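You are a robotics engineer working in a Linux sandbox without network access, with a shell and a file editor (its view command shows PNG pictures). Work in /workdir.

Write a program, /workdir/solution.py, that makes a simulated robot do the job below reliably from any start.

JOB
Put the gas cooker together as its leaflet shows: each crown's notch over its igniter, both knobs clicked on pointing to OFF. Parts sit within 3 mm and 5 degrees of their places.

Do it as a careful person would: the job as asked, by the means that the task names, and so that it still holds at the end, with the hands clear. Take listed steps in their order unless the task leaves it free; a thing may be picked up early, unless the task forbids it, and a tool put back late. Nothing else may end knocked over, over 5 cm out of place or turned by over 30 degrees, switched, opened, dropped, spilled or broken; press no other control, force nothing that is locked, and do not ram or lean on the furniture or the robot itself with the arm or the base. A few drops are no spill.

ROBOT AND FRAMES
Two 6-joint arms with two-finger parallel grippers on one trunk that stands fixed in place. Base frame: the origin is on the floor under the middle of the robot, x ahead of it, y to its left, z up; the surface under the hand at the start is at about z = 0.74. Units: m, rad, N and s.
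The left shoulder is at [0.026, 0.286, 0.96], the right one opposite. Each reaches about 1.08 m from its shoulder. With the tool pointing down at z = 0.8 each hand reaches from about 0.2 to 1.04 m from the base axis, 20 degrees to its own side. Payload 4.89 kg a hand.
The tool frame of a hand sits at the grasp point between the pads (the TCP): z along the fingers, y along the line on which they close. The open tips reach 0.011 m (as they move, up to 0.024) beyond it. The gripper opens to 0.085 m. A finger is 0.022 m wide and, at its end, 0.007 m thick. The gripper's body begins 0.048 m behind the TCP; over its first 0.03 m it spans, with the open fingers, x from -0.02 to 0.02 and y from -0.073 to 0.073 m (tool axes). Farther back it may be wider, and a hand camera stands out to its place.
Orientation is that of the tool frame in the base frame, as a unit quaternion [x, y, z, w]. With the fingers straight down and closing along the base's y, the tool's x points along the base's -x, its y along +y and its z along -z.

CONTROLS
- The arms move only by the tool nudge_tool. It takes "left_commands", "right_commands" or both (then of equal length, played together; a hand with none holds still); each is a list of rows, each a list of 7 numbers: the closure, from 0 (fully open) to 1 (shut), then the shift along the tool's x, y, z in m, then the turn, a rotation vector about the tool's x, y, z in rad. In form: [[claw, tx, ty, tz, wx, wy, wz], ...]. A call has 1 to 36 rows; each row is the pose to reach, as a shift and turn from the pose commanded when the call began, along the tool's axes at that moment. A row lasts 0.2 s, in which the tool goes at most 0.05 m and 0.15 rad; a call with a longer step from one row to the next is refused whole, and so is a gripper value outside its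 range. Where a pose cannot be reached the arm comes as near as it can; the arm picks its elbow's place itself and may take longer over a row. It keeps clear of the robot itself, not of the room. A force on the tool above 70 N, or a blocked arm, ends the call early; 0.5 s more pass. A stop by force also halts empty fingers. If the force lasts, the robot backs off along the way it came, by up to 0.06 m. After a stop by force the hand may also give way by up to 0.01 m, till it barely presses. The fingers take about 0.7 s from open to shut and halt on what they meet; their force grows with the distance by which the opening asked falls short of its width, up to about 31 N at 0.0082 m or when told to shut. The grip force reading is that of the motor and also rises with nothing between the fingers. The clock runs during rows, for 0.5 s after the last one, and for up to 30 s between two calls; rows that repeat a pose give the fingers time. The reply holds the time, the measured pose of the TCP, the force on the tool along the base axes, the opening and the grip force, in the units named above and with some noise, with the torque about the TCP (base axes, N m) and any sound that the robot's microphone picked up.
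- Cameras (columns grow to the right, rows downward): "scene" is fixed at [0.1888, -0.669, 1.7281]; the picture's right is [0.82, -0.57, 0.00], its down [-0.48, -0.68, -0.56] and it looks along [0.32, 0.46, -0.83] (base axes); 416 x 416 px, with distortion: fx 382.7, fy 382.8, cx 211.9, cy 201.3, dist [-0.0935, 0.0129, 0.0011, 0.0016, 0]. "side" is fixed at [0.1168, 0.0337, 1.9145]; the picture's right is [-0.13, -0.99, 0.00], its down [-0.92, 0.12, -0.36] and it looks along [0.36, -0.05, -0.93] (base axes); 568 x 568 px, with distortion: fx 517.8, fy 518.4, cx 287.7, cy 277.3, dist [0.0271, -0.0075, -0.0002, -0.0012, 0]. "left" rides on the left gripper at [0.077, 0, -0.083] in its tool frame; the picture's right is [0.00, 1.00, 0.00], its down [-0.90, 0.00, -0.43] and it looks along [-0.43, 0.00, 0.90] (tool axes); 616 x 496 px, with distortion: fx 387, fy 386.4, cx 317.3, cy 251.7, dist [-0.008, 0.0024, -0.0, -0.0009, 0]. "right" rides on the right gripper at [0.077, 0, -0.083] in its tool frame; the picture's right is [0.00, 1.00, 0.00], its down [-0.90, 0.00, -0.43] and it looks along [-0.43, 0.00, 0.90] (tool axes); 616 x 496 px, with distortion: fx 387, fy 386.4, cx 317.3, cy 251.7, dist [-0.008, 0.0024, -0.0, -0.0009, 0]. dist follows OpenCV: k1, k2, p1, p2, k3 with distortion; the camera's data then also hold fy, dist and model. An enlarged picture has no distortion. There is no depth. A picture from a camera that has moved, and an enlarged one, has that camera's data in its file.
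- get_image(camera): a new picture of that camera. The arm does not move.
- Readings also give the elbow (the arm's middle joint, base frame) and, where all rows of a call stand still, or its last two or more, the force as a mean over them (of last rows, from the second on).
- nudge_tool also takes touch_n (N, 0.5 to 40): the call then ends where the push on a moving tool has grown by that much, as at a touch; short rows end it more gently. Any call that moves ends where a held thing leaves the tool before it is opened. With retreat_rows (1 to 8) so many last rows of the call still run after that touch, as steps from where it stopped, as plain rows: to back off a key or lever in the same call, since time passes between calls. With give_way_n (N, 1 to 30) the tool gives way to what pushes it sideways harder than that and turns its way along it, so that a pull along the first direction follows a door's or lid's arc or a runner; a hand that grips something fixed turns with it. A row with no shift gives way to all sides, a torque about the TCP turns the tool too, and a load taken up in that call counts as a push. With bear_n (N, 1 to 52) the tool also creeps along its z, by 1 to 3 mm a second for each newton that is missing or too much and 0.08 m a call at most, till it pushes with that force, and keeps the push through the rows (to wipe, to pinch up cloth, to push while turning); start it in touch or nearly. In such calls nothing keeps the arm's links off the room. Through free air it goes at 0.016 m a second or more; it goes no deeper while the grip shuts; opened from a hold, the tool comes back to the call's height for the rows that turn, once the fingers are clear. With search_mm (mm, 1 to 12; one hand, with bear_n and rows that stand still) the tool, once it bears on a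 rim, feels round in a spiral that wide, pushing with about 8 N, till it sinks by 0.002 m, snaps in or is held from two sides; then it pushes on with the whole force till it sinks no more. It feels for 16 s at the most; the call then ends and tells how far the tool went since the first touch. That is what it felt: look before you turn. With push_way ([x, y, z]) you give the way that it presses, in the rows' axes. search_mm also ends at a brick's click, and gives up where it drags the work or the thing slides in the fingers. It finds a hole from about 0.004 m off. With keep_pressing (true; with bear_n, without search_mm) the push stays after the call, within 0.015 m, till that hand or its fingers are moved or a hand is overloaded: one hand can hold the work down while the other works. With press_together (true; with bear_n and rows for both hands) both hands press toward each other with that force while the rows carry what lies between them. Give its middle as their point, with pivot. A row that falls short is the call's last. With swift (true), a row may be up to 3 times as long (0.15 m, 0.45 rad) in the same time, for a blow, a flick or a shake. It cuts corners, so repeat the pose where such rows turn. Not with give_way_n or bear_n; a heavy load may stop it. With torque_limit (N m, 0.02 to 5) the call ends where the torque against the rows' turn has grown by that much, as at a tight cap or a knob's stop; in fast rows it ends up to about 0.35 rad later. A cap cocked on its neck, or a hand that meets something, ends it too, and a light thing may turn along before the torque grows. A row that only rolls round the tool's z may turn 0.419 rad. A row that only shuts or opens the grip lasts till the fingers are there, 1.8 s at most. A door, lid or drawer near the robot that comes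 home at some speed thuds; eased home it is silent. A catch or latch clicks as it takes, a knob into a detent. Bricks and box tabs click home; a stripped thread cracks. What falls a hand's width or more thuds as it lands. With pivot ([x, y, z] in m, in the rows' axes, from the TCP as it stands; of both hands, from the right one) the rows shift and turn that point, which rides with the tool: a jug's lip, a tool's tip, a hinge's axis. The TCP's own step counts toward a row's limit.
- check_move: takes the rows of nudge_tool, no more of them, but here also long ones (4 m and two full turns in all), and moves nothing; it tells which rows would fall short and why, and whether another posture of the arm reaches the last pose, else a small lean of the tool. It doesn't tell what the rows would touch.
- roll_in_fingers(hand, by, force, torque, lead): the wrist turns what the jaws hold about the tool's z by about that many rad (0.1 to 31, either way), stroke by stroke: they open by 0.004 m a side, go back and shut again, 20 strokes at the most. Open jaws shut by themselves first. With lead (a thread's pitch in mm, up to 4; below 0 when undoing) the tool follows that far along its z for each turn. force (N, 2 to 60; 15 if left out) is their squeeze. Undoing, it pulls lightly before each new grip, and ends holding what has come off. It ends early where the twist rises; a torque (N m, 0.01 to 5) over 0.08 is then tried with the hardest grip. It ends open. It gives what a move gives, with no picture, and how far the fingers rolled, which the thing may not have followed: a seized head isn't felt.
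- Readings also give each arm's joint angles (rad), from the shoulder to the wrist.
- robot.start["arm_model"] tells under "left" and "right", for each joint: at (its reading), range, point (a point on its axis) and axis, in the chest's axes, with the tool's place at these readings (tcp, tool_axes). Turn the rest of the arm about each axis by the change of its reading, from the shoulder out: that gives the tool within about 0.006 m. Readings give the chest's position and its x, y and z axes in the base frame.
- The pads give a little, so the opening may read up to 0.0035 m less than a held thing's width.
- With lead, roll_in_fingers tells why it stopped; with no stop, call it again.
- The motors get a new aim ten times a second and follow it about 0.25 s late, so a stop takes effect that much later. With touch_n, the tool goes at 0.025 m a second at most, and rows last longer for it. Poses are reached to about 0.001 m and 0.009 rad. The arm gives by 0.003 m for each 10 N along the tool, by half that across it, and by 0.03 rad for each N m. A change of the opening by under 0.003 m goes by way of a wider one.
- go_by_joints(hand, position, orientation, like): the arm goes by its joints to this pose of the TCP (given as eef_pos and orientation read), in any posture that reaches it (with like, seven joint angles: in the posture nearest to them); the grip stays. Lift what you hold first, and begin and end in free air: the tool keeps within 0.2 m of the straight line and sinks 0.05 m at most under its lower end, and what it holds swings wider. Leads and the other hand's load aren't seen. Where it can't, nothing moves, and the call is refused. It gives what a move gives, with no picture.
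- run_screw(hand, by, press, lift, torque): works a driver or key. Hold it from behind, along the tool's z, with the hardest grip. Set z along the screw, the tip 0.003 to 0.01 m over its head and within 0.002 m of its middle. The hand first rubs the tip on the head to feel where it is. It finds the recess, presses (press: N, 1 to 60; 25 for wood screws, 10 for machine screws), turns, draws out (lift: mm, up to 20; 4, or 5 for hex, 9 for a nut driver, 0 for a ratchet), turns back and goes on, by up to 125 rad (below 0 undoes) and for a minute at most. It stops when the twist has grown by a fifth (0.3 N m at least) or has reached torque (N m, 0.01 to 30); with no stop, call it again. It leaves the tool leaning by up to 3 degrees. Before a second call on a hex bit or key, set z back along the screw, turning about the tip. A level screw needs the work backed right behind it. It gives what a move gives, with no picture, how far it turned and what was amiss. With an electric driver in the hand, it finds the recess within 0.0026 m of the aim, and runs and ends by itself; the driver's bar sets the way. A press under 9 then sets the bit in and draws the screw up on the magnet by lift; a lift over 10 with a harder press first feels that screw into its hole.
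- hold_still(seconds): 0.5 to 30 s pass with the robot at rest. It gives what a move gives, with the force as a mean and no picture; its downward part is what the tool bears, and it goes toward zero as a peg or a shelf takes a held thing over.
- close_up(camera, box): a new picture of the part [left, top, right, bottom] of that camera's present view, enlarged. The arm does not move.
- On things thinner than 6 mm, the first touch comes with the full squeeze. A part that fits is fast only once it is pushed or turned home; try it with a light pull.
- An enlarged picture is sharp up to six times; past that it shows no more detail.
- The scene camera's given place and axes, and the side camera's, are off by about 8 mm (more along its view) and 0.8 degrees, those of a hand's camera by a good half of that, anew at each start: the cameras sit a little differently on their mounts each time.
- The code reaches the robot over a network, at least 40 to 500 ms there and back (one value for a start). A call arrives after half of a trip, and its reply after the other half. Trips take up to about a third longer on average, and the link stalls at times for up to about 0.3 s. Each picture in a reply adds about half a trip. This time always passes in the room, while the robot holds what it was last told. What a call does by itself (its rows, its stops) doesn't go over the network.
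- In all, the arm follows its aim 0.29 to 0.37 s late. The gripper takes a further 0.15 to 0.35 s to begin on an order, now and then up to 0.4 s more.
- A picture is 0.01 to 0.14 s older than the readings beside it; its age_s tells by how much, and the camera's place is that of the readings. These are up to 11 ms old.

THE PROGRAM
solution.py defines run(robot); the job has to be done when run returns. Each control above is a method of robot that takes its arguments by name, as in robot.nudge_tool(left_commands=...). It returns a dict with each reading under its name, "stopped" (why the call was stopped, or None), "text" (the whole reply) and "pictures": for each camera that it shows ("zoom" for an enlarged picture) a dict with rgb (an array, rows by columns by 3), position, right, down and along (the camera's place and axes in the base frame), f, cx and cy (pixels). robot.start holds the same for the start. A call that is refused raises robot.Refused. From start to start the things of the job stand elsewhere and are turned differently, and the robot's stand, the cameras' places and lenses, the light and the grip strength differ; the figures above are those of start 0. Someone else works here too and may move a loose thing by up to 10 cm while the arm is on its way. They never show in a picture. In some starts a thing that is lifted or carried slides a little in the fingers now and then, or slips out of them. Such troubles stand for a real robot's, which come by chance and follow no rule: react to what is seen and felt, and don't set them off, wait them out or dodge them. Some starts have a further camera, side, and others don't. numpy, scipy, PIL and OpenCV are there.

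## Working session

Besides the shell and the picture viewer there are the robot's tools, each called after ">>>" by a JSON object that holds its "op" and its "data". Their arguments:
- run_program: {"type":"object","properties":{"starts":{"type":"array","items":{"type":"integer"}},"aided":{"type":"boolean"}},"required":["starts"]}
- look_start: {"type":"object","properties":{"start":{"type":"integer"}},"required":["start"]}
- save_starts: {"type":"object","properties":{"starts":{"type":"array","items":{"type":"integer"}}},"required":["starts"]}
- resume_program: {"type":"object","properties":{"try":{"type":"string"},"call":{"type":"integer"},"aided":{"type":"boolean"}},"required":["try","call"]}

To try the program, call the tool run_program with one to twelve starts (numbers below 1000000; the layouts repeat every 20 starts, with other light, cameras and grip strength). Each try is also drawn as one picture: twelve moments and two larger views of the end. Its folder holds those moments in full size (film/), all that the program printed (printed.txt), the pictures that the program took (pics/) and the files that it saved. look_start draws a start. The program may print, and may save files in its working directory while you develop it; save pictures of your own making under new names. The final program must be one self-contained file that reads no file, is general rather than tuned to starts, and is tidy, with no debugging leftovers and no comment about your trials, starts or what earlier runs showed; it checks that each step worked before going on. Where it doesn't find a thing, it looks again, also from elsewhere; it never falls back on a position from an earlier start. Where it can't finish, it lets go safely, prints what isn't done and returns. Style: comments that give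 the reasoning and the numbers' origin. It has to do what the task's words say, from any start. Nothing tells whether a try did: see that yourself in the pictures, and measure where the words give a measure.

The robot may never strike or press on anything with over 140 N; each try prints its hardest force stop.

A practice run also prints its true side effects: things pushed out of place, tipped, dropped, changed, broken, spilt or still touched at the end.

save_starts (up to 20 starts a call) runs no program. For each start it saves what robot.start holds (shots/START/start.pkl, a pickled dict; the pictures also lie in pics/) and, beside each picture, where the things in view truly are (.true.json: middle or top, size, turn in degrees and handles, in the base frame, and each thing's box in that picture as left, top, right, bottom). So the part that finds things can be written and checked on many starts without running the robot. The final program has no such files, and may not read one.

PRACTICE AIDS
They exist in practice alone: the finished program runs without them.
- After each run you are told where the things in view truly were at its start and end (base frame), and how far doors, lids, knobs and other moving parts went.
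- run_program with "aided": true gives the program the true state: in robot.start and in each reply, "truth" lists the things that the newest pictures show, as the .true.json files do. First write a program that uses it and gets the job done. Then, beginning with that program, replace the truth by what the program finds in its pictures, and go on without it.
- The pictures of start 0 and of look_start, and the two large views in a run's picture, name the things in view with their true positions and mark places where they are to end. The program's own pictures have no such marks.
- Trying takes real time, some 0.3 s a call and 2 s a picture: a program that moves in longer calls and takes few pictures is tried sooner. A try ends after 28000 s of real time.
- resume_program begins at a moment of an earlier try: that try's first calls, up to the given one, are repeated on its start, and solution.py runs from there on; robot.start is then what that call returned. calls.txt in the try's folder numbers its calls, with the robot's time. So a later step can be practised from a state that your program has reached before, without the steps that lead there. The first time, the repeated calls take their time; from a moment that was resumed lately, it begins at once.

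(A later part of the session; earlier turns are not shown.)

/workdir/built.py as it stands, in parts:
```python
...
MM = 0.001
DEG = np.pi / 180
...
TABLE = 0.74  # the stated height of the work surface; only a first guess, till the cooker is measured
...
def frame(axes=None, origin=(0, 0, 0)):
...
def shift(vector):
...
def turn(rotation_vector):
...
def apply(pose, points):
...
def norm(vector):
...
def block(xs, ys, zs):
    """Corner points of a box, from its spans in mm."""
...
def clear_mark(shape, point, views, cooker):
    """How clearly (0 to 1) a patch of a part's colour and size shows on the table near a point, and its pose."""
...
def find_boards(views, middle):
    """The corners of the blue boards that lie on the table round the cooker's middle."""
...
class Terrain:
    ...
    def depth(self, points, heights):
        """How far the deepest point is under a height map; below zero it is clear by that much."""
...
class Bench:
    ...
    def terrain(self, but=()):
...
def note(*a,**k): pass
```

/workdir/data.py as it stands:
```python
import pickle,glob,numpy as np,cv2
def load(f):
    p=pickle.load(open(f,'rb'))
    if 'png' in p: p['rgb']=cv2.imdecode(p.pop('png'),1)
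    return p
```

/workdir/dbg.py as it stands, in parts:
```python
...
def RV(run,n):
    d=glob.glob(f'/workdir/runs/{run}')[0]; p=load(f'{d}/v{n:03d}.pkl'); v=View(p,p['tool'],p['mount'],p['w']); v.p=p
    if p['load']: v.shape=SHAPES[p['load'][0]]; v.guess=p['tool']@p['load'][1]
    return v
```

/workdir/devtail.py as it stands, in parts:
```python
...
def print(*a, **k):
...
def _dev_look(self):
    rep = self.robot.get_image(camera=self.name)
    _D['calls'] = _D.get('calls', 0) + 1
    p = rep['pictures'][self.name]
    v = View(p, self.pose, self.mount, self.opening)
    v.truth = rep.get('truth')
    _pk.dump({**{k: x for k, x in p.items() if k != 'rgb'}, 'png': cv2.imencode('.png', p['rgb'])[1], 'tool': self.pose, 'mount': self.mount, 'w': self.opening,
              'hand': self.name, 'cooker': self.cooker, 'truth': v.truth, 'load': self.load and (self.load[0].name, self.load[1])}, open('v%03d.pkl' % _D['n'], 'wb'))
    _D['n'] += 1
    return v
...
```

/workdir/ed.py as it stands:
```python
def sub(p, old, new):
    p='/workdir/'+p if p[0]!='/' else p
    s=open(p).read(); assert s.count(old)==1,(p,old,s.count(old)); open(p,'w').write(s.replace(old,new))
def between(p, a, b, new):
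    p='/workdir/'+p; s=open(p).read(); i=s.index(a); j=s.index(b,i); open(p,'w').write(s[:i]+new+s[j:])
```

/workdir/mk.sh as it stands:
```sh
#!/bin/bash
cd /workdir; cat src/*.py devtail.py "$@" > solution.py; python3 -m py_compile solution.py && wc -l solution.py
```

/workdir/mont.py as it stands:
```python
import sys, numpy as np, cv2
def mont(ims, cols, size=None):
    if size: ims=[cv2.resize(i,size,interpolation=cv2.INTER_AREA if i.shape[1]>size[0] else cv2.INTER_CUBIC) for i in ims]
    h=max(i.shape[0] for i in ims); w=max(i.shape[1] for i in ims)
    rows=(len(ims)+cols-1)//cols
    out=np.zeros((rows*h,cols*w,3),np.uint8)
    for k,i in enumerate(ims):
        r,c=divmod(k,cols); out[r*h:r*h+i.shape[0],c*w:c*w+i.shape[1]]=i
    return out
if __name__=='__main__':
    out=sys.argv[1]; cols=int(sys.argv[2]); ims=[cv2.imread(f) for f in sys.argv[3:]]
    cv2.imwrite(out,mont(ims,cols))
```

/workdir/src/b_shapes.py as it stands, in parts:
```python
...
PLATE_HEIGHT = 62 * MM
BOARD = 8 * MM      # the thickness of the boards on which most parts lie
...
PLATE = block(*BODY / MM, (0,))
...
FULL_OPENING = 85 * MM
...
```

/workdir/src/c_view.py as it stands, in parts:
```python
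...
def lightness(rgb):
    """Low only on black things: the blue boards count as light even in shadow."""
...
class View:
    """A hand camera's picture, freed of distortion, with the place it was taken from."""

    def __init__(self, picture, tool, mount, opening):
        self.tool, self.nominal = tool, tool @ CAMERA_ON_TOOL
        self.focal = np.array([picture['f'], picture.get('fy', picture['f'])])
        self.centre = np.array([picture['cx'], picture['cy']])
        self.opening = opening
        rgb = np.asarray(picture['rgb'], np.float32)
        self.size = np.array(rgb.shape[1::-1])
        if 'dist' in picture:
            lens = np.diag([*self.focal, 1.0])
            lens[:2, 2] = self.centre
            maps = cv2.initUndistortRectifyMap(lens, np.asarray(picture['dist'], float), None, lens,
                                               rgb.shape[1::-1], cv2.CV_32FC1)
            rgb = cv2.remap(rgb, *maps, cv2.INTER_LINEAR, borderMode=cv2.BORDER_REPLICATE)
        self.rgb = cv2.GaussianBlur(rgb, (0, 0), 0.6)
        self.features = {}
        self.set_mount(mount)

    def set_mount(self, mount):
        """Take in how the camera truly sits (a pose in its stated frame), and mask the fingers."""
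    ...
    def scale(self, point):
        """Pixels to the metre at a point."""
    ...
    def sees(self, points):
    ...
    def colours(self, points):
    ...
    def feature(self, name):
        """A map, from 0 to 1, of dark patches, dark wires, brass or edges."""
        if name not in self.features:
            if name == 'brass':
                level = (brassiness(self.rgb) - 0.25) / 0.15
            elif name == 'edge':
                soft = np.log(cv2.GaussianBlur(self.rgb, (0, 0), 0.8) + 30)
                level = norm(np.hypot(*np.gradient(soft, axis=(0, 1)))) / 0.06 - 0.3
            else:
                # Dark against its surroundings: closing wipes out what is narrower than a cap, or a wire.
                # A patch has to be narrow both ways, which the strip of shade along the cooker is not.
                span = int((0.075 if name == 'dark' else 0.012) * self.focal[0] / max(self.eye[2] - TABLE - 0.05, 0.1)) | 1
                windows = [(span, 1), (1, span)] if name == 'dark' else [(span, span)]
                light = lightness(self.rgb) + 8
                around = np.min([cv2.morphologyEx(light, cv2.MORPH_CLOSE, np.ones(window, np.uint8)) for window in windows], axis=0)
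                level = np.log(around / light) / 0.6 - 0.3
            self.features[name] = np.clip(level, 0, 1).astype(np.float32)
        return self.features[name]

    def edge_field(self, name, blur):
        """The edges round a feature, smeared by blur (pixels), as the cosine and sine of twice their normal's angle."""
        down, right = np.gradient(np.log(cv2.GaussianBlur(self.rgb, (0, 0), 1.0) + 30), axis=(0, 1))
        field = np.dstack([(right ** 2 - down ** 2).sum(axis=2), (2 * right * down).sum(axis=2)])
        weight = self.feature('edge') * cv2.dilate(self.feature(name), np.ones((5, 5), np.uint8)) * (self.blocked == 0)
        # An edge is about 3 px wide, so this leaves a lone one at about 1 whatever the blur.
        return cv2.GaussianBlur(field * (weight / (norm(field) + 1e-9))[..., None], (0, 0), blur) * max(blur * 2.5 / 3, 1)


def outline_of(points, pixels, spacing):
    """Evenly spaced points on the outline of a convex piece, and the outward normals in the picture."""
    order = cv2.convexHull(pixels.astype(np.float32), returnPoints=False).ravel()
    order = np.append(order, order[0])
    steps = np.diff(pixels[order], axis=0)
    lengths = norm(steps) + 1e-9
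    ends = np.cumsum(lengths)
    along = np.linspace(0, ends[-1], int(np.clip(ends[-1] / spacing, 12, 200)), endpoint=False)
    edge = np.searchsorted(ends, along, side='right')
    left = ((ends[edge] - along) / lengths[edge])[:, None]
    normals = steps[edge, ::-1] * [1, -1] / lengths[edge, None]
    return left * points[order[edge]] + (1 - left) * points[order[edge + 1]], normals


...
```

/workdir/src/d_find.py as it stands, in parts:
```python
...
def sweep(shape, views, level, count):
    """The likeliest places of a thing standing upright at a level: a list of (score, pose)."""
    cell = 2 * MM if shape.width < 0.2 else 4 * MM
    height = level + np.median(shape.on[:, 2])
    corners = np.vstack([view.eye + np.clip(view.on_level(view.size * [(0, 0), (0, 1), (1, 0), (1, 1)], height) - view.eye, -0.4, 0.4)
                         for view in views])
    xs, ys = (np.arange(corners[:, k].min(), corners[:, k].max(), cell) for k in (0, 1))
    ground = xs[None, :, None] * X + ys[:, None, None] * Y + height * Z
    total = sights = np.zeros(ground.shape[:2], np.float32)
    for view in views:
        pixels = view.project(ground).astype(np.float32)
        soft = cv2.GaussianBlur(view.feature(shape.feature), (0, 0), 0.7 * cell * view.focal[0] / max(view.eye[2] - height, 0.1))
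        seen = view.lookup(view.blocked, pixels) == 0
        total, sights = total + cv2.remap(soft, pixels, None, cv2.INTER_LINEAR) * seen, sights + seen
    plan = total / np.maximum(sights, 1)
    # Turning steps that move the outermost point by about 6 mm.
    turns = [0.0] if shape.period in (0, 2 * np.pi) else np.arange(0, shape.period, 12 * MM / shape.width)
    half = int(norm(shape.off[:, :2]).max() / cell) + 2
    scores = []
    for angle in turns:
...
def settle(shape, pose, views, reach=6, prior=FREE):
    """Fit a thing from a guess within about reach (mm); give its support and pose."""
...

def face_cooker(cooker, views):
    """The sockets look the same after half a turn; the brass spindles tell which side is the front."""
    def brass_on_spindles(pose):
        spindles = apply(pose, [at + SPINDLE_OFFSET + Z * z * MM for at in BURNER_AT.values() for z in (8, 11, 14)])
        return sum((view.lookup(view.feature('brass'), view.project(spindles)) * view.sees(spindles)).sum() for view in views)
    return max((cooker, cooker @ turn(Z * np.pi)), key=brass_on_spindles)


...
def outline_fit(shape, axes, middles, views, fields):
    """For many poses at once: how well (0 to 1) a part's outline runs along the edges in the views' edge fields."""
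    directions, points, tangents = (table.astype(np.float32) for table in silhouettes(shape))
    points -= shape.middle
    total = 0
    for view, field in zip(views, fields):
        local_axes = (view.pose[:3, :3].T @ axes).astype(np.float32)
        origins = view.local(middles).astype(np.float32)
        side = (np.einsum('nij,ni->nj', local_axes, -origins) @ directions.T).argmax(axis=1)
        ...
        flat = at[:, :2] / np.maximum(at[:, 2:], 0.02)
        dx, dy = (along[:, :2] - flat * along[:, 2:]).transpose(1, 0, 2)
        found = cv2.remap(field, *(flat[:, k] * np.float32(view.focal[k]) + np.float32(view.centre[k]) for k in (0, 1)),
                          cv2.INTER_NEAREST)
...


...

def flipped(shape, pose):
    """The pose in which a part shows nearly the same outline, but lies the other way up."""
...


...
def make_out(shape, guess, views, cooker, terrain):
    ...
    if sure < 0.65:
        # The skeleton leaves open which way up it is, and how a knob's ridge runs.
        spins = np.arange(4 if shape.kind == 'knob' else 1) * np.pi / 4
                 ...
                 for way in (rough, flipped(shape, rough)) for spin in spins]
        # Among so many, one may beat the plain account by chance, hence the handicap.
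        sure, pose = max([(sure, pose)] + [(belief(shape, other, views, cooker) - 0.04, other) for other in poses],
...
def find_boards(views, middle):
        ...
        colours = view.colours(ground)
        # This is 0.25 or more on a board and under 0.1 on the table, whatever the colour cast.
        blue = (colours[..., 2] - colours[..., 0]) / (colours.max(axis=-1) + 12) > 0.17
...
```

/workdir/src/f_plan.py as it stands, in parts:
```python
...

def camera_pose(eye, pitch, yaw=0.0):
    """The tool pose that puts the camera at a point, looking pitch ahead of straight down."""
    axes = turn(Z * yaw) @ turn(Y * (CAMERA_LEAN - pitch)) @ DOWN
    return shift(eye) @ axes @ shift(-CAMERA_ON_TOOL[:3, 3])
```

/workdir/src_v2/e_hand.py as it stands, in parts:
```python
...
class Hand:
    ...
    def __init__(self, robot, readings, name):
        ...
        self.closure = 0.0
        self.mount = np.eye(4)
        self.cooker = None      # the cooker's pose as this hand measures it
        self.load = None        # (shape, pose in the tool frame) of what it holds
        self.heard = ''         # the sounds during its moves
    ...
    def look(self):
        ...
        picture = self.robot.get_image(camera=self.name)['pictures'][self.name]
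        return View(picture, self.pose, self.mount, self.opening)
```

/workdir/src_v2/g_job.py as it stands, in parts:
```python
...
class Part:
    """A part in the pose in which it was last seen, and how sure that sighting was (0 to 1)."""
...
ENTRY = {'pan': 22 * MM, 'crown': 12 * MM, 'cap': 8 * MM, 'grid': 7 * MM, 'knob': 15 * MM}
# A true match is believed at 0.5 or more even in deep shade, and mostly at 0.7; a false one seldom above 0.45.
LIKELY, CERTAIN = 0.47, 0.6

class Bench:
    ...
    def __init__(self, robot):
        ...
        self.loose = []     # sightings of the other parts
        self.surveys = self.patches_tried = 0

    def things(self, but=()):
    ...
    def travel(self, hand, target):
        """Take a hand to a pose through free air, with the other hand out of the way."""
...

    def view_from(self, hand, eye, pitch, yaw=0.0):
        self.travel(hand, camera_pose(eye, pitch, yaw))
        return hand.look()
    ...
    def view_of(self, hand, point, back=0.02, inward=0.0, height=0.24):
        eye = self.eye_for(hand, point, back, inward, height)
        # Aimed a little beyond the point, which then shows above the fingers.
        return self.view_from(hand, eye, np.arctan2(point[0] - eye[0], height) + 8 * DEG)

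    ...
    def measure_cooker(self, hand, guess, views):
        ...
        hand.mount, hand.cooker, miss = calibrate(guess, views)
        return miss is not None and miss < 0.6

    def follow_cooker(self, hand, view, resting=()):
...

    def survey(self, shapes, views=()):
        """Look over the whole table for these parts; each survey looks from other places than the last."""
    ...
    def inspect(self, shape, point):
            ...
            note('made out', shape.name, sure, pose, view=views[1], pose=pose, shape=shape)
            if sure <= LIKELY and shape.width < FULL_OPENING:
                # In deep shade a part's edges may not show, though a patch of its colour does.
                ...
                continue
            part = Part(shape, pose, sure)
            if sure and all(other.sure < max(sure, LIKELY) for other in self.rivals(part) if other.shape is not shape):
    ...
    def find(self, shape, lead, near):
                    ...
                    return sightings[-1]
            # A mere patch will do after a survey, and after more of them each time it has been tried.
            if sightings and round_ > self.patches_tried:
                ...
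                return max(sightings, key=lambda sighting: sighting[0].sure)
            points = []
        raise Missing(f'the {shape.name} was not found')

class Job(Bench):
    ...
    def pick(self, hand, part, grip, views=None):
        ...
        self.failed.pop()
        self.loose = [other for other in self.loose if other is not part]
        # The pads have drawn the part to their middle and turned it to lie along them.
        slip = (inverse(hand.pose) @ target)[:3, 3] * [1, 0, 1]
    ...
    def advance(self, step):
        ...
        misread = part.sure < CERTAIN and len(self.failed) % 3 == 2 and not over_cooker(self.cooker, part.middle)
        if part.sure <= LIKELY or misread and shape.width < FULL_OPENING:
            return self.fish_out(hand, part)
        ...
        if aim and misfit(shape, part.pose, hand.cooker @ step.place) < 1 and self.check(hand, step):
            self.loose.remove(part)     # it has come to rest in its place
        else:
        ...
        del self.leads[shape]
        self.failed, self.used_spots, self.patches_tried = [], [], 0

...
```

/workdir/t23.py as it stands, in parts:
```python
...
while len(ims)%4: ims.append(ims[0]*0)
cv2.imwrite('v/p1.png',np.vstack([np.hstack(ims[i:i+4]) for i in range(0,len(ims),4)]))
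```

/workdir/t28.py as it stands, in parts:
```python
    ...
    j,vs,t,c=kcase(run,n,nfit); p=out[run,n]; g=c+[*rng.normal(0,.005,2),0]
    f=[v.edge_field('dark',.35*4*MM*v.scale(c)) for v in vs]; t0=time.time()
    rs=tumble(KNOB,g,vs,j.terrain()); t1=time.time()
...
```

```bash
cd /workdir && export OMP_NUM_THREADS=1 OPENBLAS_NUM_THREADS=1; cat > e1.py <<'E'
from ed import *
sub('src/c_view.py', '"""A map, from 0 to 1, of dark patches, dark wires, brass or edges."""', '"""A map, from 0 to 1, of what is dark, of dark patches, dark wires, brass or edges."""')
sub('src/c_view.py', "(0.075 if name == 'dark' else 0.012)", "(0.012 if name == 'wire' else 0.075)")
sub('src/c_view.py', "[(span, 1), (1, span)] if name == 'dark' else", "[(span, 1), (1, span)] if name == 'patch' else")
between('src/c_view.py', '    def edge_field(', '\n\ndef outline_of', '''    def edge_field(self, name, blur):
        """The edges round a feature, smeared by blur (pixels). Two layers hold the cosine and sine of
        twice their normal's angle; two more, for dark things, the normal toward the lighter side."""
        soft = cv2.GaussianBlur(self.rgb, (0, 0), 1.0)
        down, right = np.gradient(np.log(soft + 30), axis=(0, 1))
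        doubled = np.dstack([(right ** 2 - down ** 2).sum(axis=2), (2 * right * down).sum(axis=2)])
        doubled *= (self.feature('edge') * cv2.dilate(self.feature(name), np.ones((5, 5), np.uint8)) / (norm(doubled) + 1e-9))[..., None]
        # A shadow's edge is much less steep than 0.15 a pixel, an outline about that or steeper.
        rise = np.dstack(np.gradient(np.log(lightness(soft) + 8))[::-1])
        rise *= (np.clip(norm(rise) / 0.15 - 0.3, 0, 1) * (name == 'dark') / (norm(rise) + 1e-9))[..., None]
        return cv2.GaussianBlur(np.dstack([doubled, rise]) * (self.blocked == 0)[..., None], (0, 0), blur) * max(blur * 2.5 / 3, 1)
''')
sub('src/c_view.py', "        return cv2.GaussianBlur(np.dstack([doubled", "        # An edge is about 3 px wide, so this leaves a lone one at about 1 whatever the blur.\n        return cv2.GaussianBlur(np.dstack([doubled")
sub('src/d_find.py', '''    total = sights = np.zeros(ground.shape[:2], np.float32)
''', '''    total = sights = np.zeros(ground.shape[:2], np.float32)
    feature = 'patch' if shape.feature == 'dark' and level < TABLE + PLATE_HEIGHT / 2 else shape.feature
''')
sub('src/d_find.py', "cv2.GaussianBlur(view.feature(shape.feature), (0, 0), 0.7", "cv2.GaussianBlur(view.feature(feature), (0, 0), 0.7")
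between('src/d_find.py', "        dx, dy = (along[:, :2]", "def flipped(", '''        along = along[:, :2] - flat * along[:, 2:]
        dx, dy = (along / (np.hypot(along[:, :1], along[:, 1:]) + 1e-9)).transpose(1, 0, 2)
        found = cv2.remap(field, *(flat[:, k] * np.float32(view.focal[k]) + np.float32(view.centre[k]) for k in (0, 1)),
                          cv2.INTER_NEAREST).transpose(2, 0, 1)
        aligned, lighter = found[0] * (dy * dy - dx * dx) - found[1] * 2 * dx * dy, found[3] * dx - found[2] * dy
        total = total + (0.3 * np.clip(aligned, 0, 1) + 0.7 * np.clip(lighter, 0, 1)).mean(axis=1)
    return total / len(views)


def strew(dice, count):
    """Random orientations; those near level, either way up, are the likelier."""
    tilts = np.where(dice.random(count) < 0.5, dice.uniform(0, 45 * DEG, count), np.arccos(dice.uniform(-1, 1, count)))
    tilts = np.where(dice.random(count) < 0.2, np.pi - tilts, tilts)
    spins = dice.uniform(0, 2 * np.pi, (2, count))
    return Rotation.from_euler('zxz', np.column_stack([spins[0], tilts, spins[1]])).as_matrix()


def tumble(shape, point, views, terrain, count=20000, keep=120, brood=24):
    """The likeliest poses of a part that lies anyhow near a point.

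    Many poses are strewn there, resting about on the terrain; the best are then
    jiggled, less and less, while the edges they are matched with get sharper.
    """
    def rate(axes, middles):
        return outline_fit(shape, axes, middles, views, fields) * np.exp(-(norm((middles - point)[:, :2]) / shape.width) ** 2 / 4)

    dice = np.random.default_rng(0)
    axes, middles = strew(dice, count), point + dice.normal(0, max(0.015, shape.width / 4.5), (count, 3))
    feet = np.einsum('nij,pj->npi', axes, shape.corners[::len(shape.corners) // 40] - shape.middle) + middles[:, None]
    middles[:, 2] += terrain.depth(feet, terrain.tight) + dice.uniform(-10 * MM, 20 * MM, count)
    for share in (1, 0.7, 0.5, 0.35):
        blur = share * np.clip(shape.width / 20, 4 * MM, 7 * MM)
        fields = [view.edge_field(shape.feature, blur * view.scale(point)) for view in views]
        if share == 0.7:
            # By now the place is known far better than the way up, so half of them are strewn there anew.
            old = np.argsort(-rate(axes, middles))[:keep // 2]
            fresh = strew(dice, count), middles[dice.choice(old, count)] + dice.normal(0, 2 * MM, (count, 3))
            new = np.argsort(-rate(*fresh))[:keep // 2]
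            axes, middles = (np.concatenate([kept[old], added[new]]) for kept, added in zip((axes, middles), fresh))
        best = np.argsort(-rate(axes, middles))[:keep]
        axes, middles = axes[best], middles[best]
        for _ in range(5):
            sizes = np.linspace(0, blur, brood)[:, None, None]
            jolts = (sizes * dice.normal(0, 2.4 / shape.width, (brood, keep, 3))).reshape(-1, 3)
            axes = Rotation.from_rotvec(jolts).as_matrix() @ np.tile(axes, (brood, 1, 1))
            middles = (middles + sizes * dice.normal(0, (0.4, 0.4, 0.9), (brood, keep, 3))).reshape(-1, 3)
            best = rate(axes, middles).reshape(brood, keep).argmax(axis=0) * keep + np.arange(keep)
            axes, middles = axes[best], middles[best]
    distinct = []
    for k in np.argsort(-rate(axes, middles)):
        if all(norm(middles[k] - middles[j]) > 0.01 or axes[k, :, 2] @ axes[j, :, 2] < np.cos(15 * DEG) for j in distinct):
            distinct.append(k)
    return [frame(axes[k], middles[k]) @ shift(-shape.middle) for k in distinct[:8]]


''')
between('src/d_find.py', "        # The skeleton leaves open", "        # Among so many", '''        # The outline hardly tells which way up a flat part is.
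        poses = [settle(shape, way, views, 4)[1] for rough in tumble(shape, middle, views, terrain)
                 for way in (rough, flipped(shape, rough))]
''')
E
python3 e1.py; sed -i "s/f=\[v.edge_field('dark'/f=[v.edge_field('dark'/" t28.py; python3 t14.py > v/t14_new.txt 2>&1 & python3 t28.py; wait; paste -d'\n' v/t14_base.txt v/t14_new.txt | awk 'NR%2{a=$0;next}{split(a,x,"|");split($0,y,"|"); print substr($0,1,24), "|", substr(x[2],1,24), "|", y[2]}'
```

```text
0.8814003467559814
100 80 true 0.52 | 0.59/5/161 0.57/3/83 0.57/7/104 0.57/5/119 0.56/7/179 0.56/6/153 | 0.37 err 5.7 62  t 3.4 3.0
100 141 true 0.60 | 0.69/2/9 0.65/4/85 0.65/9/120 0.64/9/158 0.64/9/93 0.64/5/161 | 0.41 err 0.8 0  t 2.6 2.9
101 89 true 0.48 | 0.49/1/4 0.48/6/71 0.45/6/57 0.43/3/57 0.43/8/128 0.42/4/110 | 0.58 err 0.8 0  t 2.8 3.6
101 95 true 0.48 | 0.50/1/2 0.49/7/71 0.44/8/125 0.44/7/57 0.43/9/92 0.43/8/97 | 0.56 err 0.5 0  t 2.7 3.5
120 124 true 0.31 | 0.53/17/89 0.48/8/90 0.47/9/77 0.46/8/89 0.46/23/93 0.46/8/81 | 0.30 err 13.4 89  t 2.0 3.3
120 142 true 0.33 | 0.42/8/58 0.41/7/62 0.41/10/144 0.41/12/166 0.41/10/119 0.39/9/100 | 0.26 err 7.8 57  t 2.2 2.7
124 92 true 0.78 | 0.80/1/2 0.74/4/13 0.72/2/97 0.73/5/127 0.72/5/177 0.71/6/71 | 0.58 err 0.9 0  t 3.1 2.4
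124 79 true 0.82 | 0.88/1/8 0.85/4/11 0.82/6/98 0.81/3/98 0.82/8/91 0.78/3/47 | 0.61 err 0.7 1  t 2.2 3.1
129 82 true 0.85 | 0.84/2/2 0.83/5/136 0.81/5/155 0.79/8/79 0.78/2/99 0.78/6/76 | 0.65 err 0.4 0  t 2.6 4.5
132 30 true 0.93 | 0.96/0/1 0.88/4/54 0.87/7/167 0.86/10/177 0.82/1/92 0.79/12/83 | 0.69 err 0.5 0  t 1.9 3.3
0 large crown 180 cands  |  0.83 err 0.2 tilt 180 t |  0.83 err 0.2 tilt 180 t 0.2 0.2 
1 small crown 35 cands 0 |  0.69 err 0.9 tilt 31 t  |  0.69 err 0.9 tilt 31 t 0.3 0.1 
2 small cap 24 cands 0.5 |  0.74 err 3.0 tilt 24 t  |  0.74 err 3.0 tilt 24 t 0.2 0.1 
3 grid 28 cands 0.32/7 0 |  0.76 err 0.8 tilt 28 t  |  0.76 err 0.8 tilt 28 t 1.2 4.4 
4 knob 25 cands 0.61/1 0 |  0.69 err 0.4 tilt 24 t  |  0.69 err 0.4 tilt 24 t 0.7 0.3 
5 knob 0 cands 0.78/1 |  |  0.84 err 2.7 tilt 0 t 0 |  0.84 err 2.7 tilt 0 t 0.1 0.1 
6 large cap 90 cands 0.4 |  0.77 err 0.6 tilt 87 t  |  0.76 err 0.8 tilt 87 t 0.5 4.3 
7 small cap 25 cands 0.5 |  0.69 err 0.9 tilt 24 t  |  0.69 err 0.9 tilt 24 t 0.3 0.2 
8 grid 23 cands 0.28/9 0 |  0.72 err 0.2 tilt 24 t  |  0.72 err 0.2 tilt 24 t 0.9 5.5 
9 grid 18 cands 0.32/2 0 |  0.78 err 0.3 tilt 18 t  |  0.78 err 0.3 tilt 18 t 1.1 4.9 
10 knob 163 cands 0.34/5 |  0.72 err 0.3 tilt 163 t |  0.71 err 0.3 tilt 164 t 0.7 4.6 
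11 large cap 19 cands 0. |  0.72 err 0.7 tilt 18 t  |  0.72 err 0.7 tilt 18 t 0.7 0.1 
12 small cap 46 cands 0. |  0.58 err 0.4 tilt 45 t  |  0.52 err 1.7 tilt 36 t 0.7 5.6 BAD
13 grid 180 cands 0.46/1 |  0.76 err 0.4 tilt 180 t |  0.76 err 0.4 tilt 180 t 1.0 5.7 
14 grid 180 cands 0.49/0 |  0.78 err 1.2 tilt 180 t |  0.79 err 1.2 tilt 180 t 1.2 5.1 
15 knob 138 cands 0.40/9 |  0.51 err 0.9 tilt 139 t |  0.51 err 0.9 tilt 139 t 0.3 3.3 
17 large crown 0 cands 0 |  0.79 err 0.7 tilt 0 t 0 |  0.79 err 0.7 tilt 0 t 0.2 0.3 
18 large cap 0 cands 0.6 |  0.75 err 0.7 tilt 0 t 0 |  0.75 err 0.7 tilt 0 t 0.2 0.1 
19 grid 141 cands 0.28/1 |  0.78 err 0.8 tilt 141 t |  0.78 err 0.8 tilt 141 t 1.5 4.9 
20 grid 30 cands 0.30/8  |  0.78 err 0.8 tilt 30 t  |  0.78 err 0.8 tilt 30 t 1.4 5.1 
21 knob 0 cands 0.83/1 0 |  0.87 err 1.2 tilt 0 t 0 |  0.87 err 1.2 tilt 0 t 0.7 0.1 
22 knob 0 cands 0.76/1 0 |  0.82 err 0.8 tilt 0 t 0 |  0.82 err 0.8 tilt 0 t 0.3 0.1 
23 large cap 180 cands 0 |  0.72 err 0.7 tilt 178 t |  0.72 err 0.7 tilt 178 t 0.2 0.1 
24 grid 180 cands 0.36/1 |  0.74 err 1.4 tilt 180 t |  0.75 err 1.4 tilt 180 t 0.7 7.7 
25 grid 23 cands 0.30/6  |  0.74 err 1.0 tilt 23 t  |  0.74 err 1.0 tilt 23 t 1.1 5.7 
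26 knob 0 cands 0.48/3 0 |  0.66 err 0.5 tilt 0 t 0 |  0.66 err 0.5 tilt 0 t 0.6 0.1 
27 small drip pan 15 can |  0.69 err 1.1 tilt 7 t 0 |  0.69 err 1.1 tilt 7 t 0.3 0.2 BAD
28 large cap 180 cands 0 |  0.85 err 0.8 tilt 178 t |  0.85 err 0.8 tilt 178 t 0.2 0.2 
29 small cap 8 cands 0.6 |  0.67 err 1.4 tilt 0 t 0 |  0.67 err 1.4 tilt 0 t 0.3 0.1 BAD
30 grid 33 cands 0.25/76 |  0.70 err 0.8 tilt 33 t  |  0.70 err 0.8 tilt 33 t 1.8 6.3 
31 knob 90 cands 0.38/3  |  0.78 err 0.8 tilt 90 t  |  0.75 err 0.8 tilt 90 t 0.4 10.0 
32 knob 138 cands 0.38/1 |  0.50 err 0.6 tilt 137 t |  0.45 err 0.6 tilt 137 t 0.9 9.9 
```

```bash
cd /workdir && cat > e1.py <<'E'
from ed import *
sub('src/g_job.py', '''# A true match is believed at 0.5 or more even in deep shade, and mostly at 0.7; a false one seldom above 0.45.
LIKELY, CERTAIN = 0.47, 0.6''', '''# A true match is mostly believed at 0.7, and at 0.4 or more even in deep shade; a false one mostly at 0.3, and seldom above 0.45.
FAINT, LIKELY, CERTAIN = 0.38, 0.47, 0.6''')
sub('src/g_job.py', "        self.surveys = self.patches_tried = 0\n", "        self.ventured = []  # the points at which a doubtful sighting was acted on for the present step\n        self.surveys = 0\n")
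between('src/g_job.py', "            if sure <= LIKELY and shape.width < FULL_OPENING:", "            part = Part(shape, pose, sure)", '''            if sure <= FAINT:
                # In deep shade a small part's edges may not show, though a patch of its colour does.
                clear, pose = clear_mark(shape, guess.middle, masked, hand.cooker)
                note('mark', shape.name, clear, pose)
                sure = FAINT * (clear + sure / FAINT) / 2 if clear > 0.4 and shape.width < FULL_OPENING else 0
''')
between('src/g_job.py', "            # A mere patch will do after a survey", "            points = []\n", '''            # A doubtful sighting will do after a survey, and after two once that has been to no avail.
            if sightings and round_ > bool(self.ventured) and len(self.ventured) < 6:
                best = max(sightings, key=lambda sighting: sighting[0].sure
                           * 0.7 ** sum(norm(sighting[0].middle - point) < 0.03 for point in self.ventured))
                self.ventured.append(best[0].middle)
                return best
''')
sub('src/g_job.py', "if part.sure <= LIKELY or misread and", "if part.sure <= FAINT or misread and")
sub('src/g_job.py', "self.failed, self.used_spots, self.patches_tried = [], [], 0", "self.failed, self.used_spots, self.ventured = [], [], []")
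sub('dev_flip.py', "self.failed, self.used_spots, self.patches_tried = [], [], 0", "self.failed, self.used_spots, self.ventured = [], [], []")
sub('src/g_job.py', "            self.loose.remove(part)     # it has come to rest in its place", "            self.forget(part)   # it has come to rest in its place")
sub('src/g_job.py', "        self.loose = [other for other in self.loose if other is not part]\n", "        self.forget(part)\n")
sub('src/g_job.py', "    def survey(self, shapes", '''    def forget(self, part):
        self.loose = [other for other in self.loose if other is not part]

    def survey(self, shapes''')
sub('src/g_job.py', '''    def view_from(self, hand, eye, pitch, yaw=0.0):
        self.travel(hand, camera_pose(eye, pitch, yaw))''', '''    def view_from(self, hand, eye, *angles):
        self.travel(hand, camera_pose(eye, *angles))''')
sub('src/g_job.py', '''        # Aimed a little beyond the point, which then shows above the fingers.
        return self.view_from(hand, eye, np.arctan2(point[0] - eye[0], height) + 8 * DEG)''', '''        ahead, aside = np.arctan2((point - eye)[:2], height)
        # Aimed a little beyond the point, which then shows above the fingers, and sideways only if need be.
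        return self.view_from(hand, eye, ahead + 8 * DEG, 0.0, aside - np.clip(aside, -28 * DEG, 28 * DEG))''')
sub('src/f_plan.py', '''def camera_pose(eye, pitch, yaw=0.0):
    """The tool pose that puts the camera at a point, looking pitch ahead of straight down."""
    axes = turn(Z * yaw) @ turn''', '''def camera_pose(eye, pitch, yaw=0.0, aside=0.0):
    """The tool pose that puts the camera at a point, looking ahead of straight down by pitch and to the left by aside."""
    axes = turn(Z * yaw) @ turn(X * aside) @ turn''')
E
python3 e1.py; sed -n '/    def inspect/,/^class Job/p' src/g_job.py; cat t21.py
```

```text
    def inspect(self, shape, point):
        """Look closely for a part near a point. Gives its likeliest sighting and the pictures, or None."""
        hand = self.hand_for(point)
        first = self.view_of(hand, point)
        self.loose = [part for part in self.loose if part.shape is not shape or norm((part.middle - point)[:2]) > 0.03]
        self.follow_neighbours(hand, first)
        sightings, aim, views = [], None, None
        for sure, pose in candidates(shape, self.masked([first], shape), hand.cooker, point, 0.17)[:4]:
            guess = Part(shape, pose)
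            if any(other.sure > max(sure, CERTAIN) or other.shape is shape and other.sure > LIKELY for other in self.rivals(guess)):
                continue
            if aim is None or norm(guess.middle - aim) > 0.08:
                aim = guess.middle
                above = first if norm((aim - point)[:2]) < 0.07 else self.view_of(hand, aim)
                views = [above, self.slanted_view_of(hand, guess, above)]
            masked = self.masked(views, shape, guess.middle)
            sure, pose = make_out(shape, pose, masked, hand.cooker, self.terrain())
            note('made out', shape.name, sure, pose, view=views[1], pose=pose, shape=shape)
            if sure <= FAINT:
                # In deep shade a small part's edges may not show, though a patch of its colour does.
                clear, pose = clear_mark(shape, guess.middle, masked, hand.cooker)
                note('mark', shape.name, clear, pose)
                sure = FAINT * (clear + sure / FAINT) / 2 if clear > 0.4 and shape.width < FULL_OPENING else 0
            part = Part(shape, pose, sure)
            if sure and all(other.sure < max(sure, LIKELY) for other in self.rivals(part) if other.shape is not shape):
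                sightings.append((part, hand, views))
                if sure > CERTAIN:
                    break
        return max(sightings, key=lambda sighting: sighting[0].sure, default=None)

    def find(self, shape, lead, near):
        """Look for a part: first where it was last (lead), then at its likely places, those near
        a point first; when none is left, survey again. Gives the part, the hand and the pictures."""
        points, sightings = [] if lead is None else [lead], []
        for round_ in range(4):
            if round_:
                self.survey([shape])
            # Faint sightings are only worth a look once a fresh survey has brought nothing better.
            likely = [part for part in self.loose if part.shape is shape and (round_ or part.sure > 0.35)]
            likely.sort(key=lambda part: 0.1 * norm(part.middle - near) - min(part.sure, 0.55))
            for point in points + [part.middle for part in likely]:
                sightings += filter(None, [self.inspect(shape, point)])
                if sightings and sightings[-1][0].sure > LIKELY:
                    self.remember(sightings[-1][0])
                    return sightings[-1]
            # A doubtful sighting will do after a survey, and after two once that has been to no avail.
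            if sightings and round_ > bool(self.ventured) and len(self.ventured) < 6:
                best = max(sightings, key=lambda sighting: sighting[0].sure
                           * 0.7 ** sum(norm(sighting[0].middle - point) < 0.03 for point in self.ventured))
                self.ventured.append(best[0].middle)
                return best
            points = []
        raise Missing(f'the {shape.name} was not found')


class Job(Bench):
from dbg import *
for d in sorted(glob.glob('runs/01[3456]_start*')):
    try: vs=[RV(d[5:],n) for n in range(16)]
    except Exception as e: print(d,e); continue
    mount={v.p['hand']:v.p['mount'] for v in vs}
    for v in vs: v.set_mount(mount[v.p['hand']])
    ck=vs[-1].p['cooker']; t0=time.time(); bs=find_boards(vs,apply(ck,PLATE.mean(0)))
    ts={tuple(t['centre']):t for v in vs for t in v.p['truth'] or [] if 'board' in t['name']}
    out=[]
    for b in bs:
        if not ts: out.append('?'); continue
        t=min(ts.values(),key=lambda t:norm(t['centre']-b.mean(0))); loc=apply(inverse(shift(t['centre'])@turn(Z*t['yaw']*DEG)),b)
        out.append(np.round((np.abs(loc[:,:2])-np.array(t['size'][:2])/2)*1000).astype(int).T.tolist())
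    print(d[5:],len(bs),out)
print(t['size'],time.time()-t0)
```

```bash
cd /workdir && python3 - <<'E'
from ed import *
sub('src/g_job.py', "sure = FAINT * (clear + sure / FAINT) / 2 if", "sure = (FAINT * clear + sure) / 2 if")
E
cat > t31.py <<'E'
from dbg import *
vs=[RV('015_start15',n) for n in range(16)]
mount={v.p['hand']:v.p['mount'] for v in vs}
for v in vs: v.set_mount(mount[v.p['hand']])
middle=apply(vs[-1].p['cooker'],PLATE.mean(0))
cell, corner = 3 * MM, middle - [0.3, 0.7, PLATE_HEIGHT - BOARD]
ground = corner + cell * (np.arange(200)[None, :, None] * X + np.arange(467)[:, None, None] * Y)
votes=0; rgb=0; n=0; bl=0
for view in vs:
    c=view.colours(ground); s=view.sees(ground); b=(c[...,2]-c[...,0])/(c.max(-1)+12)
    votes=votes+s*np.where(b>.17,2,-1); rgb=rgb+c*s[...,None]; n=n+s; bl=bl+b*s
n=np.maximum(n,1)
im=np.hstack([(rgb/n[...,None])[...,::-1],np.repeat(np.clip(bl/n*500,0,255)[...,None],3,2),np.repeat((votes>0)[...,None]*255,3,2)]).astype(np.uint8)
cv2.imwrite('v/p1.png',im); print([b.mean(0) for b in find_boards(vs,middle)])
E
python3 t31.py
```

```text
[array([0.561 , 0.3635, 0.7482])]
```

View /workdir/v/p1.png

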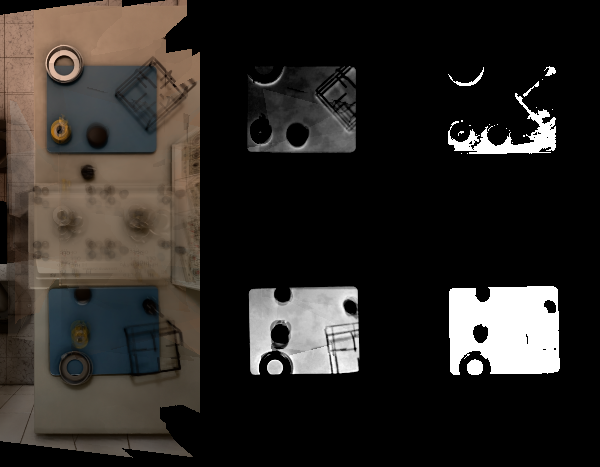

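```bash
cd /workdir && cat > t32.py <<'E'
from dbg import *
R=[]
pts=np.array([(x,y,0) for x in np.linspace(-150,80,12) for y in np.linspace(-175,175,16)])*MM
for d in sorted(glob.glob('runs/01[03456]_start*')+glob.glob('runs/019*')+glob.glob('runs/022*')):
    try: vs=[RV(d[5:],n) for n in range(16)]
    except Exception as e: continue
    out=[]
    for h in('left','right'):
        hv=[v for v in vs[:10] if v.p['hand']==h]; last=[v for v in vs if v.p['hand']==h][-1]; P=apply(last.p['cooker'],pts)
        c=np.median(np.vstack([v.colours(P)[v.sees(P)] for v in hv]),axis=0); out+=[c[1],c[0]/c[1],c[2]/c[1]]
    R.append(out); print(d[5:],np.round(out,2))
R=np.array(R).reshape(-1,3); print(R.mean(0),R.std(0),R.min(0),R.max(0))
E
python3 t32.py
```

```text
010_start0 [149.98   1.02   0.93 154.39   1.04   0.9 ]
013_start2 [115.38   1.09   0.91 120.33   1.08   0.9 ]
013_start3 [114.68   1.08   0.85  99.72   1.1    0.84]
013_start4 [127.31   1.04   0.92 143.23   1.05   0.88]
013_start5 [183.61   0.98   0.96 139.32   1.02   0.96]
013_start7 [130.61   1.11   0.89 136.43   1.05   0.93]
013_start8 [180.74   1.07   0.9  152.6    1.1    0.88]
014_start10 [129.     1.07   0.89 149.6    1.04   0.92]
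014_start12 [135.76   1.01   0.94 135.13   1.01   0.94]
014_start14 [125.42   1.07   0.89 131.86   1.09   0.87]
014_start18 [183.32   1.03   0.99 168.76   1.05   0.99]
014_start6 [155.35   1.09   0.85 167.2    1.07   0.86]
014_start9 [151.64   1.06   0.9  132.81   1.01   0.93]
015_start15 [106.9    1.06   0.89  91.14   1.31   0.76]
015_start18 [183.29   1.02   0.99 168.48   1.05   0.99]
015_start19 [153.93   0.99   0.95 147.61   1.07   0.94]
015_start5 [189.63   0.98   0.96 139.5    1.02   0.95]
015_start6 [155.54   1.09   0.85 166.49   1.07   0.86]
015_start9 [151.72   1.05   0.9  133.41   1.01   0.93]
016_start100 [160.65   1.03   0.92 169.54   1.07   0.89]
016_start101 [149.53   0.99   0.91 144.61   1.05   0.87]
016_start102 [173.51   1.02   0.95 180.94   1.     0.97]
016_start103 [147.01   1.02   0.96 121.39   1.03   0.94]
016_start104 [141.24   1.07   0.86 133.06   1.12   0.84]
016_start107 [145.52   1.08   0.87 120.82   1.12   0.85]
016_start108 [155.61   1.03   0.9  168.07   1.04   0.9 ]
016_start110 [146.76   1.03   0.88 147.17   1.05   0.92]
019_start120 [107.07   1.07   0.9  114.17   1.07   0.91]
019_start124 [134.26   1.1    0.9  130.14   1.09   0.89]
019_start129 [189.37   1.05   0.88 174.52   1.05   0.88]
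019_start132 [151.15   1.05   0.94 155.91   1.05   0.91]
022_start120 [106.35   1.07   0.91 117.72   1.07   0.92]
022_start124 [134.63   1.1    0.9  129.44   1.1    0.89]
022_start127 [165.54   1.07   0.89 139.66   1.06   0.89]
[144.959    1.0569   0.9069] [22.617   0.0451  0.0424] [91.1437  0.9781  0.7577] [189.6278   1.31     0.9947]
```

```bash
cd /workdir && cat > e1.py <<'E'
from ed import *
sub('src/c_view.py', "def __init__(self, picture, tool, mount, opening):", "def __init__(self, picture, tool, mount, opening, gains=1.0):")
sub('src/c_view.py', '''        self.features = {}
        self.set_mount(mount)
''', '''        self.tint(gains)
        self.set_mount(mount)

    def tint(self, gains):
        self.rgb, self.features = self.rgb * np.float32(gains), {}
''')
sub('src/e_hand.py', "        self.mount = np.eye(4)\n", "        self.mount = np.eye(4)\n        self.gains = 1.0        # for red, green and blue, against its camera's colour cast\n")
sub('src/e_hand.py', "self.mount, self.opening)", "self.mount, self.opening, self.gains)")
sub('src/d_find.py', "def face_cooker(", '''def colour_gains(cooker, views):
    """The gains for red, green and blue that give the cooker's plate its usual cream colour."""
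    plate = apply(cooker, block(np.linspace(-150, 80, 12), np.linspace(-175, 175, 16), (0,)))
    colour = np.median(np.vstack([view.colours(plate)[view.sees(plate)] for view in views]), axis=0)
    return np.array([1.05, 1, 0.91]) * colour[1] / colour


def face_cooker(''')
sub('src/g_job.py', '''        return miss is not None and miss < 0.6
''', '''        if miss is None or miss > 0.6:
            return False
        gains = colour_gains(hand.cooker, views)
        hand.gains = hand.gains * gains
        for view in views:
            view.tint(gains)
        return True
''')
sub('src/d_find.py', "under 0.1 on the table, whatever the colour cast.", "under 0.1 on the table.")
sub('devtail.py', "v = View(p, self.pose, self.mount, self.opening)", "v = View(p, self.pose, self.mount, self.opening, self.gains)")
sub('devtail.py', "'hand': self.name,", "'hand': self.name, 'gains': self.gains,")
sub('dbg.py', "v=View(p,p['tool'],p['mount'],p['w']); v.p=p", "v=View(p,p['tool'],p['mount'],p['w'],p.get('gains',1.0)); v.p=p")
sub('t21.py', "    ck=vs[-1].p['cooker'];", """    for h in mount:
        g=colour_gains(vs[-1].p['cooker'],[v for v in vs[:10] if v.p['hand']==h])
        for v in vs:
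            if v.p['hand']==h: v.tint(g)
    ck=vs[-1].p['cooker'];""")
E
python3 e1.py; python3 t21.py | cut -c1-120 | awk '{print $1,$2}' | tr '\n' ';'; python3 t21.py | grep 015_start15; ./mk.sh dev_stress.py
```

```text
013_start2 2;013_start3 2;013_start4 2;013_start5 2;013_start7 2;013_start8 2;014_start10 2;014_start12 2;014_start14 2;014_start18 2;014_start6 2;014_start9 2;015_start15 2;015_start18 2;015_start19 2;015_start5 2;015_start6 2;015_start9 2;016_start100 2;016_start101 2;016_start102 2;016_start103 2;016_start104 2;016_start107 2;016_start108 2;016_start110 2;[0.26, 0.33,;015_start15 2 [[[1, 2, 0, 1], [0, -1, 0, -1]], [[-3, -3, 4, 4], [-2, -1, -1, -2]]]
2094 solution.py
```

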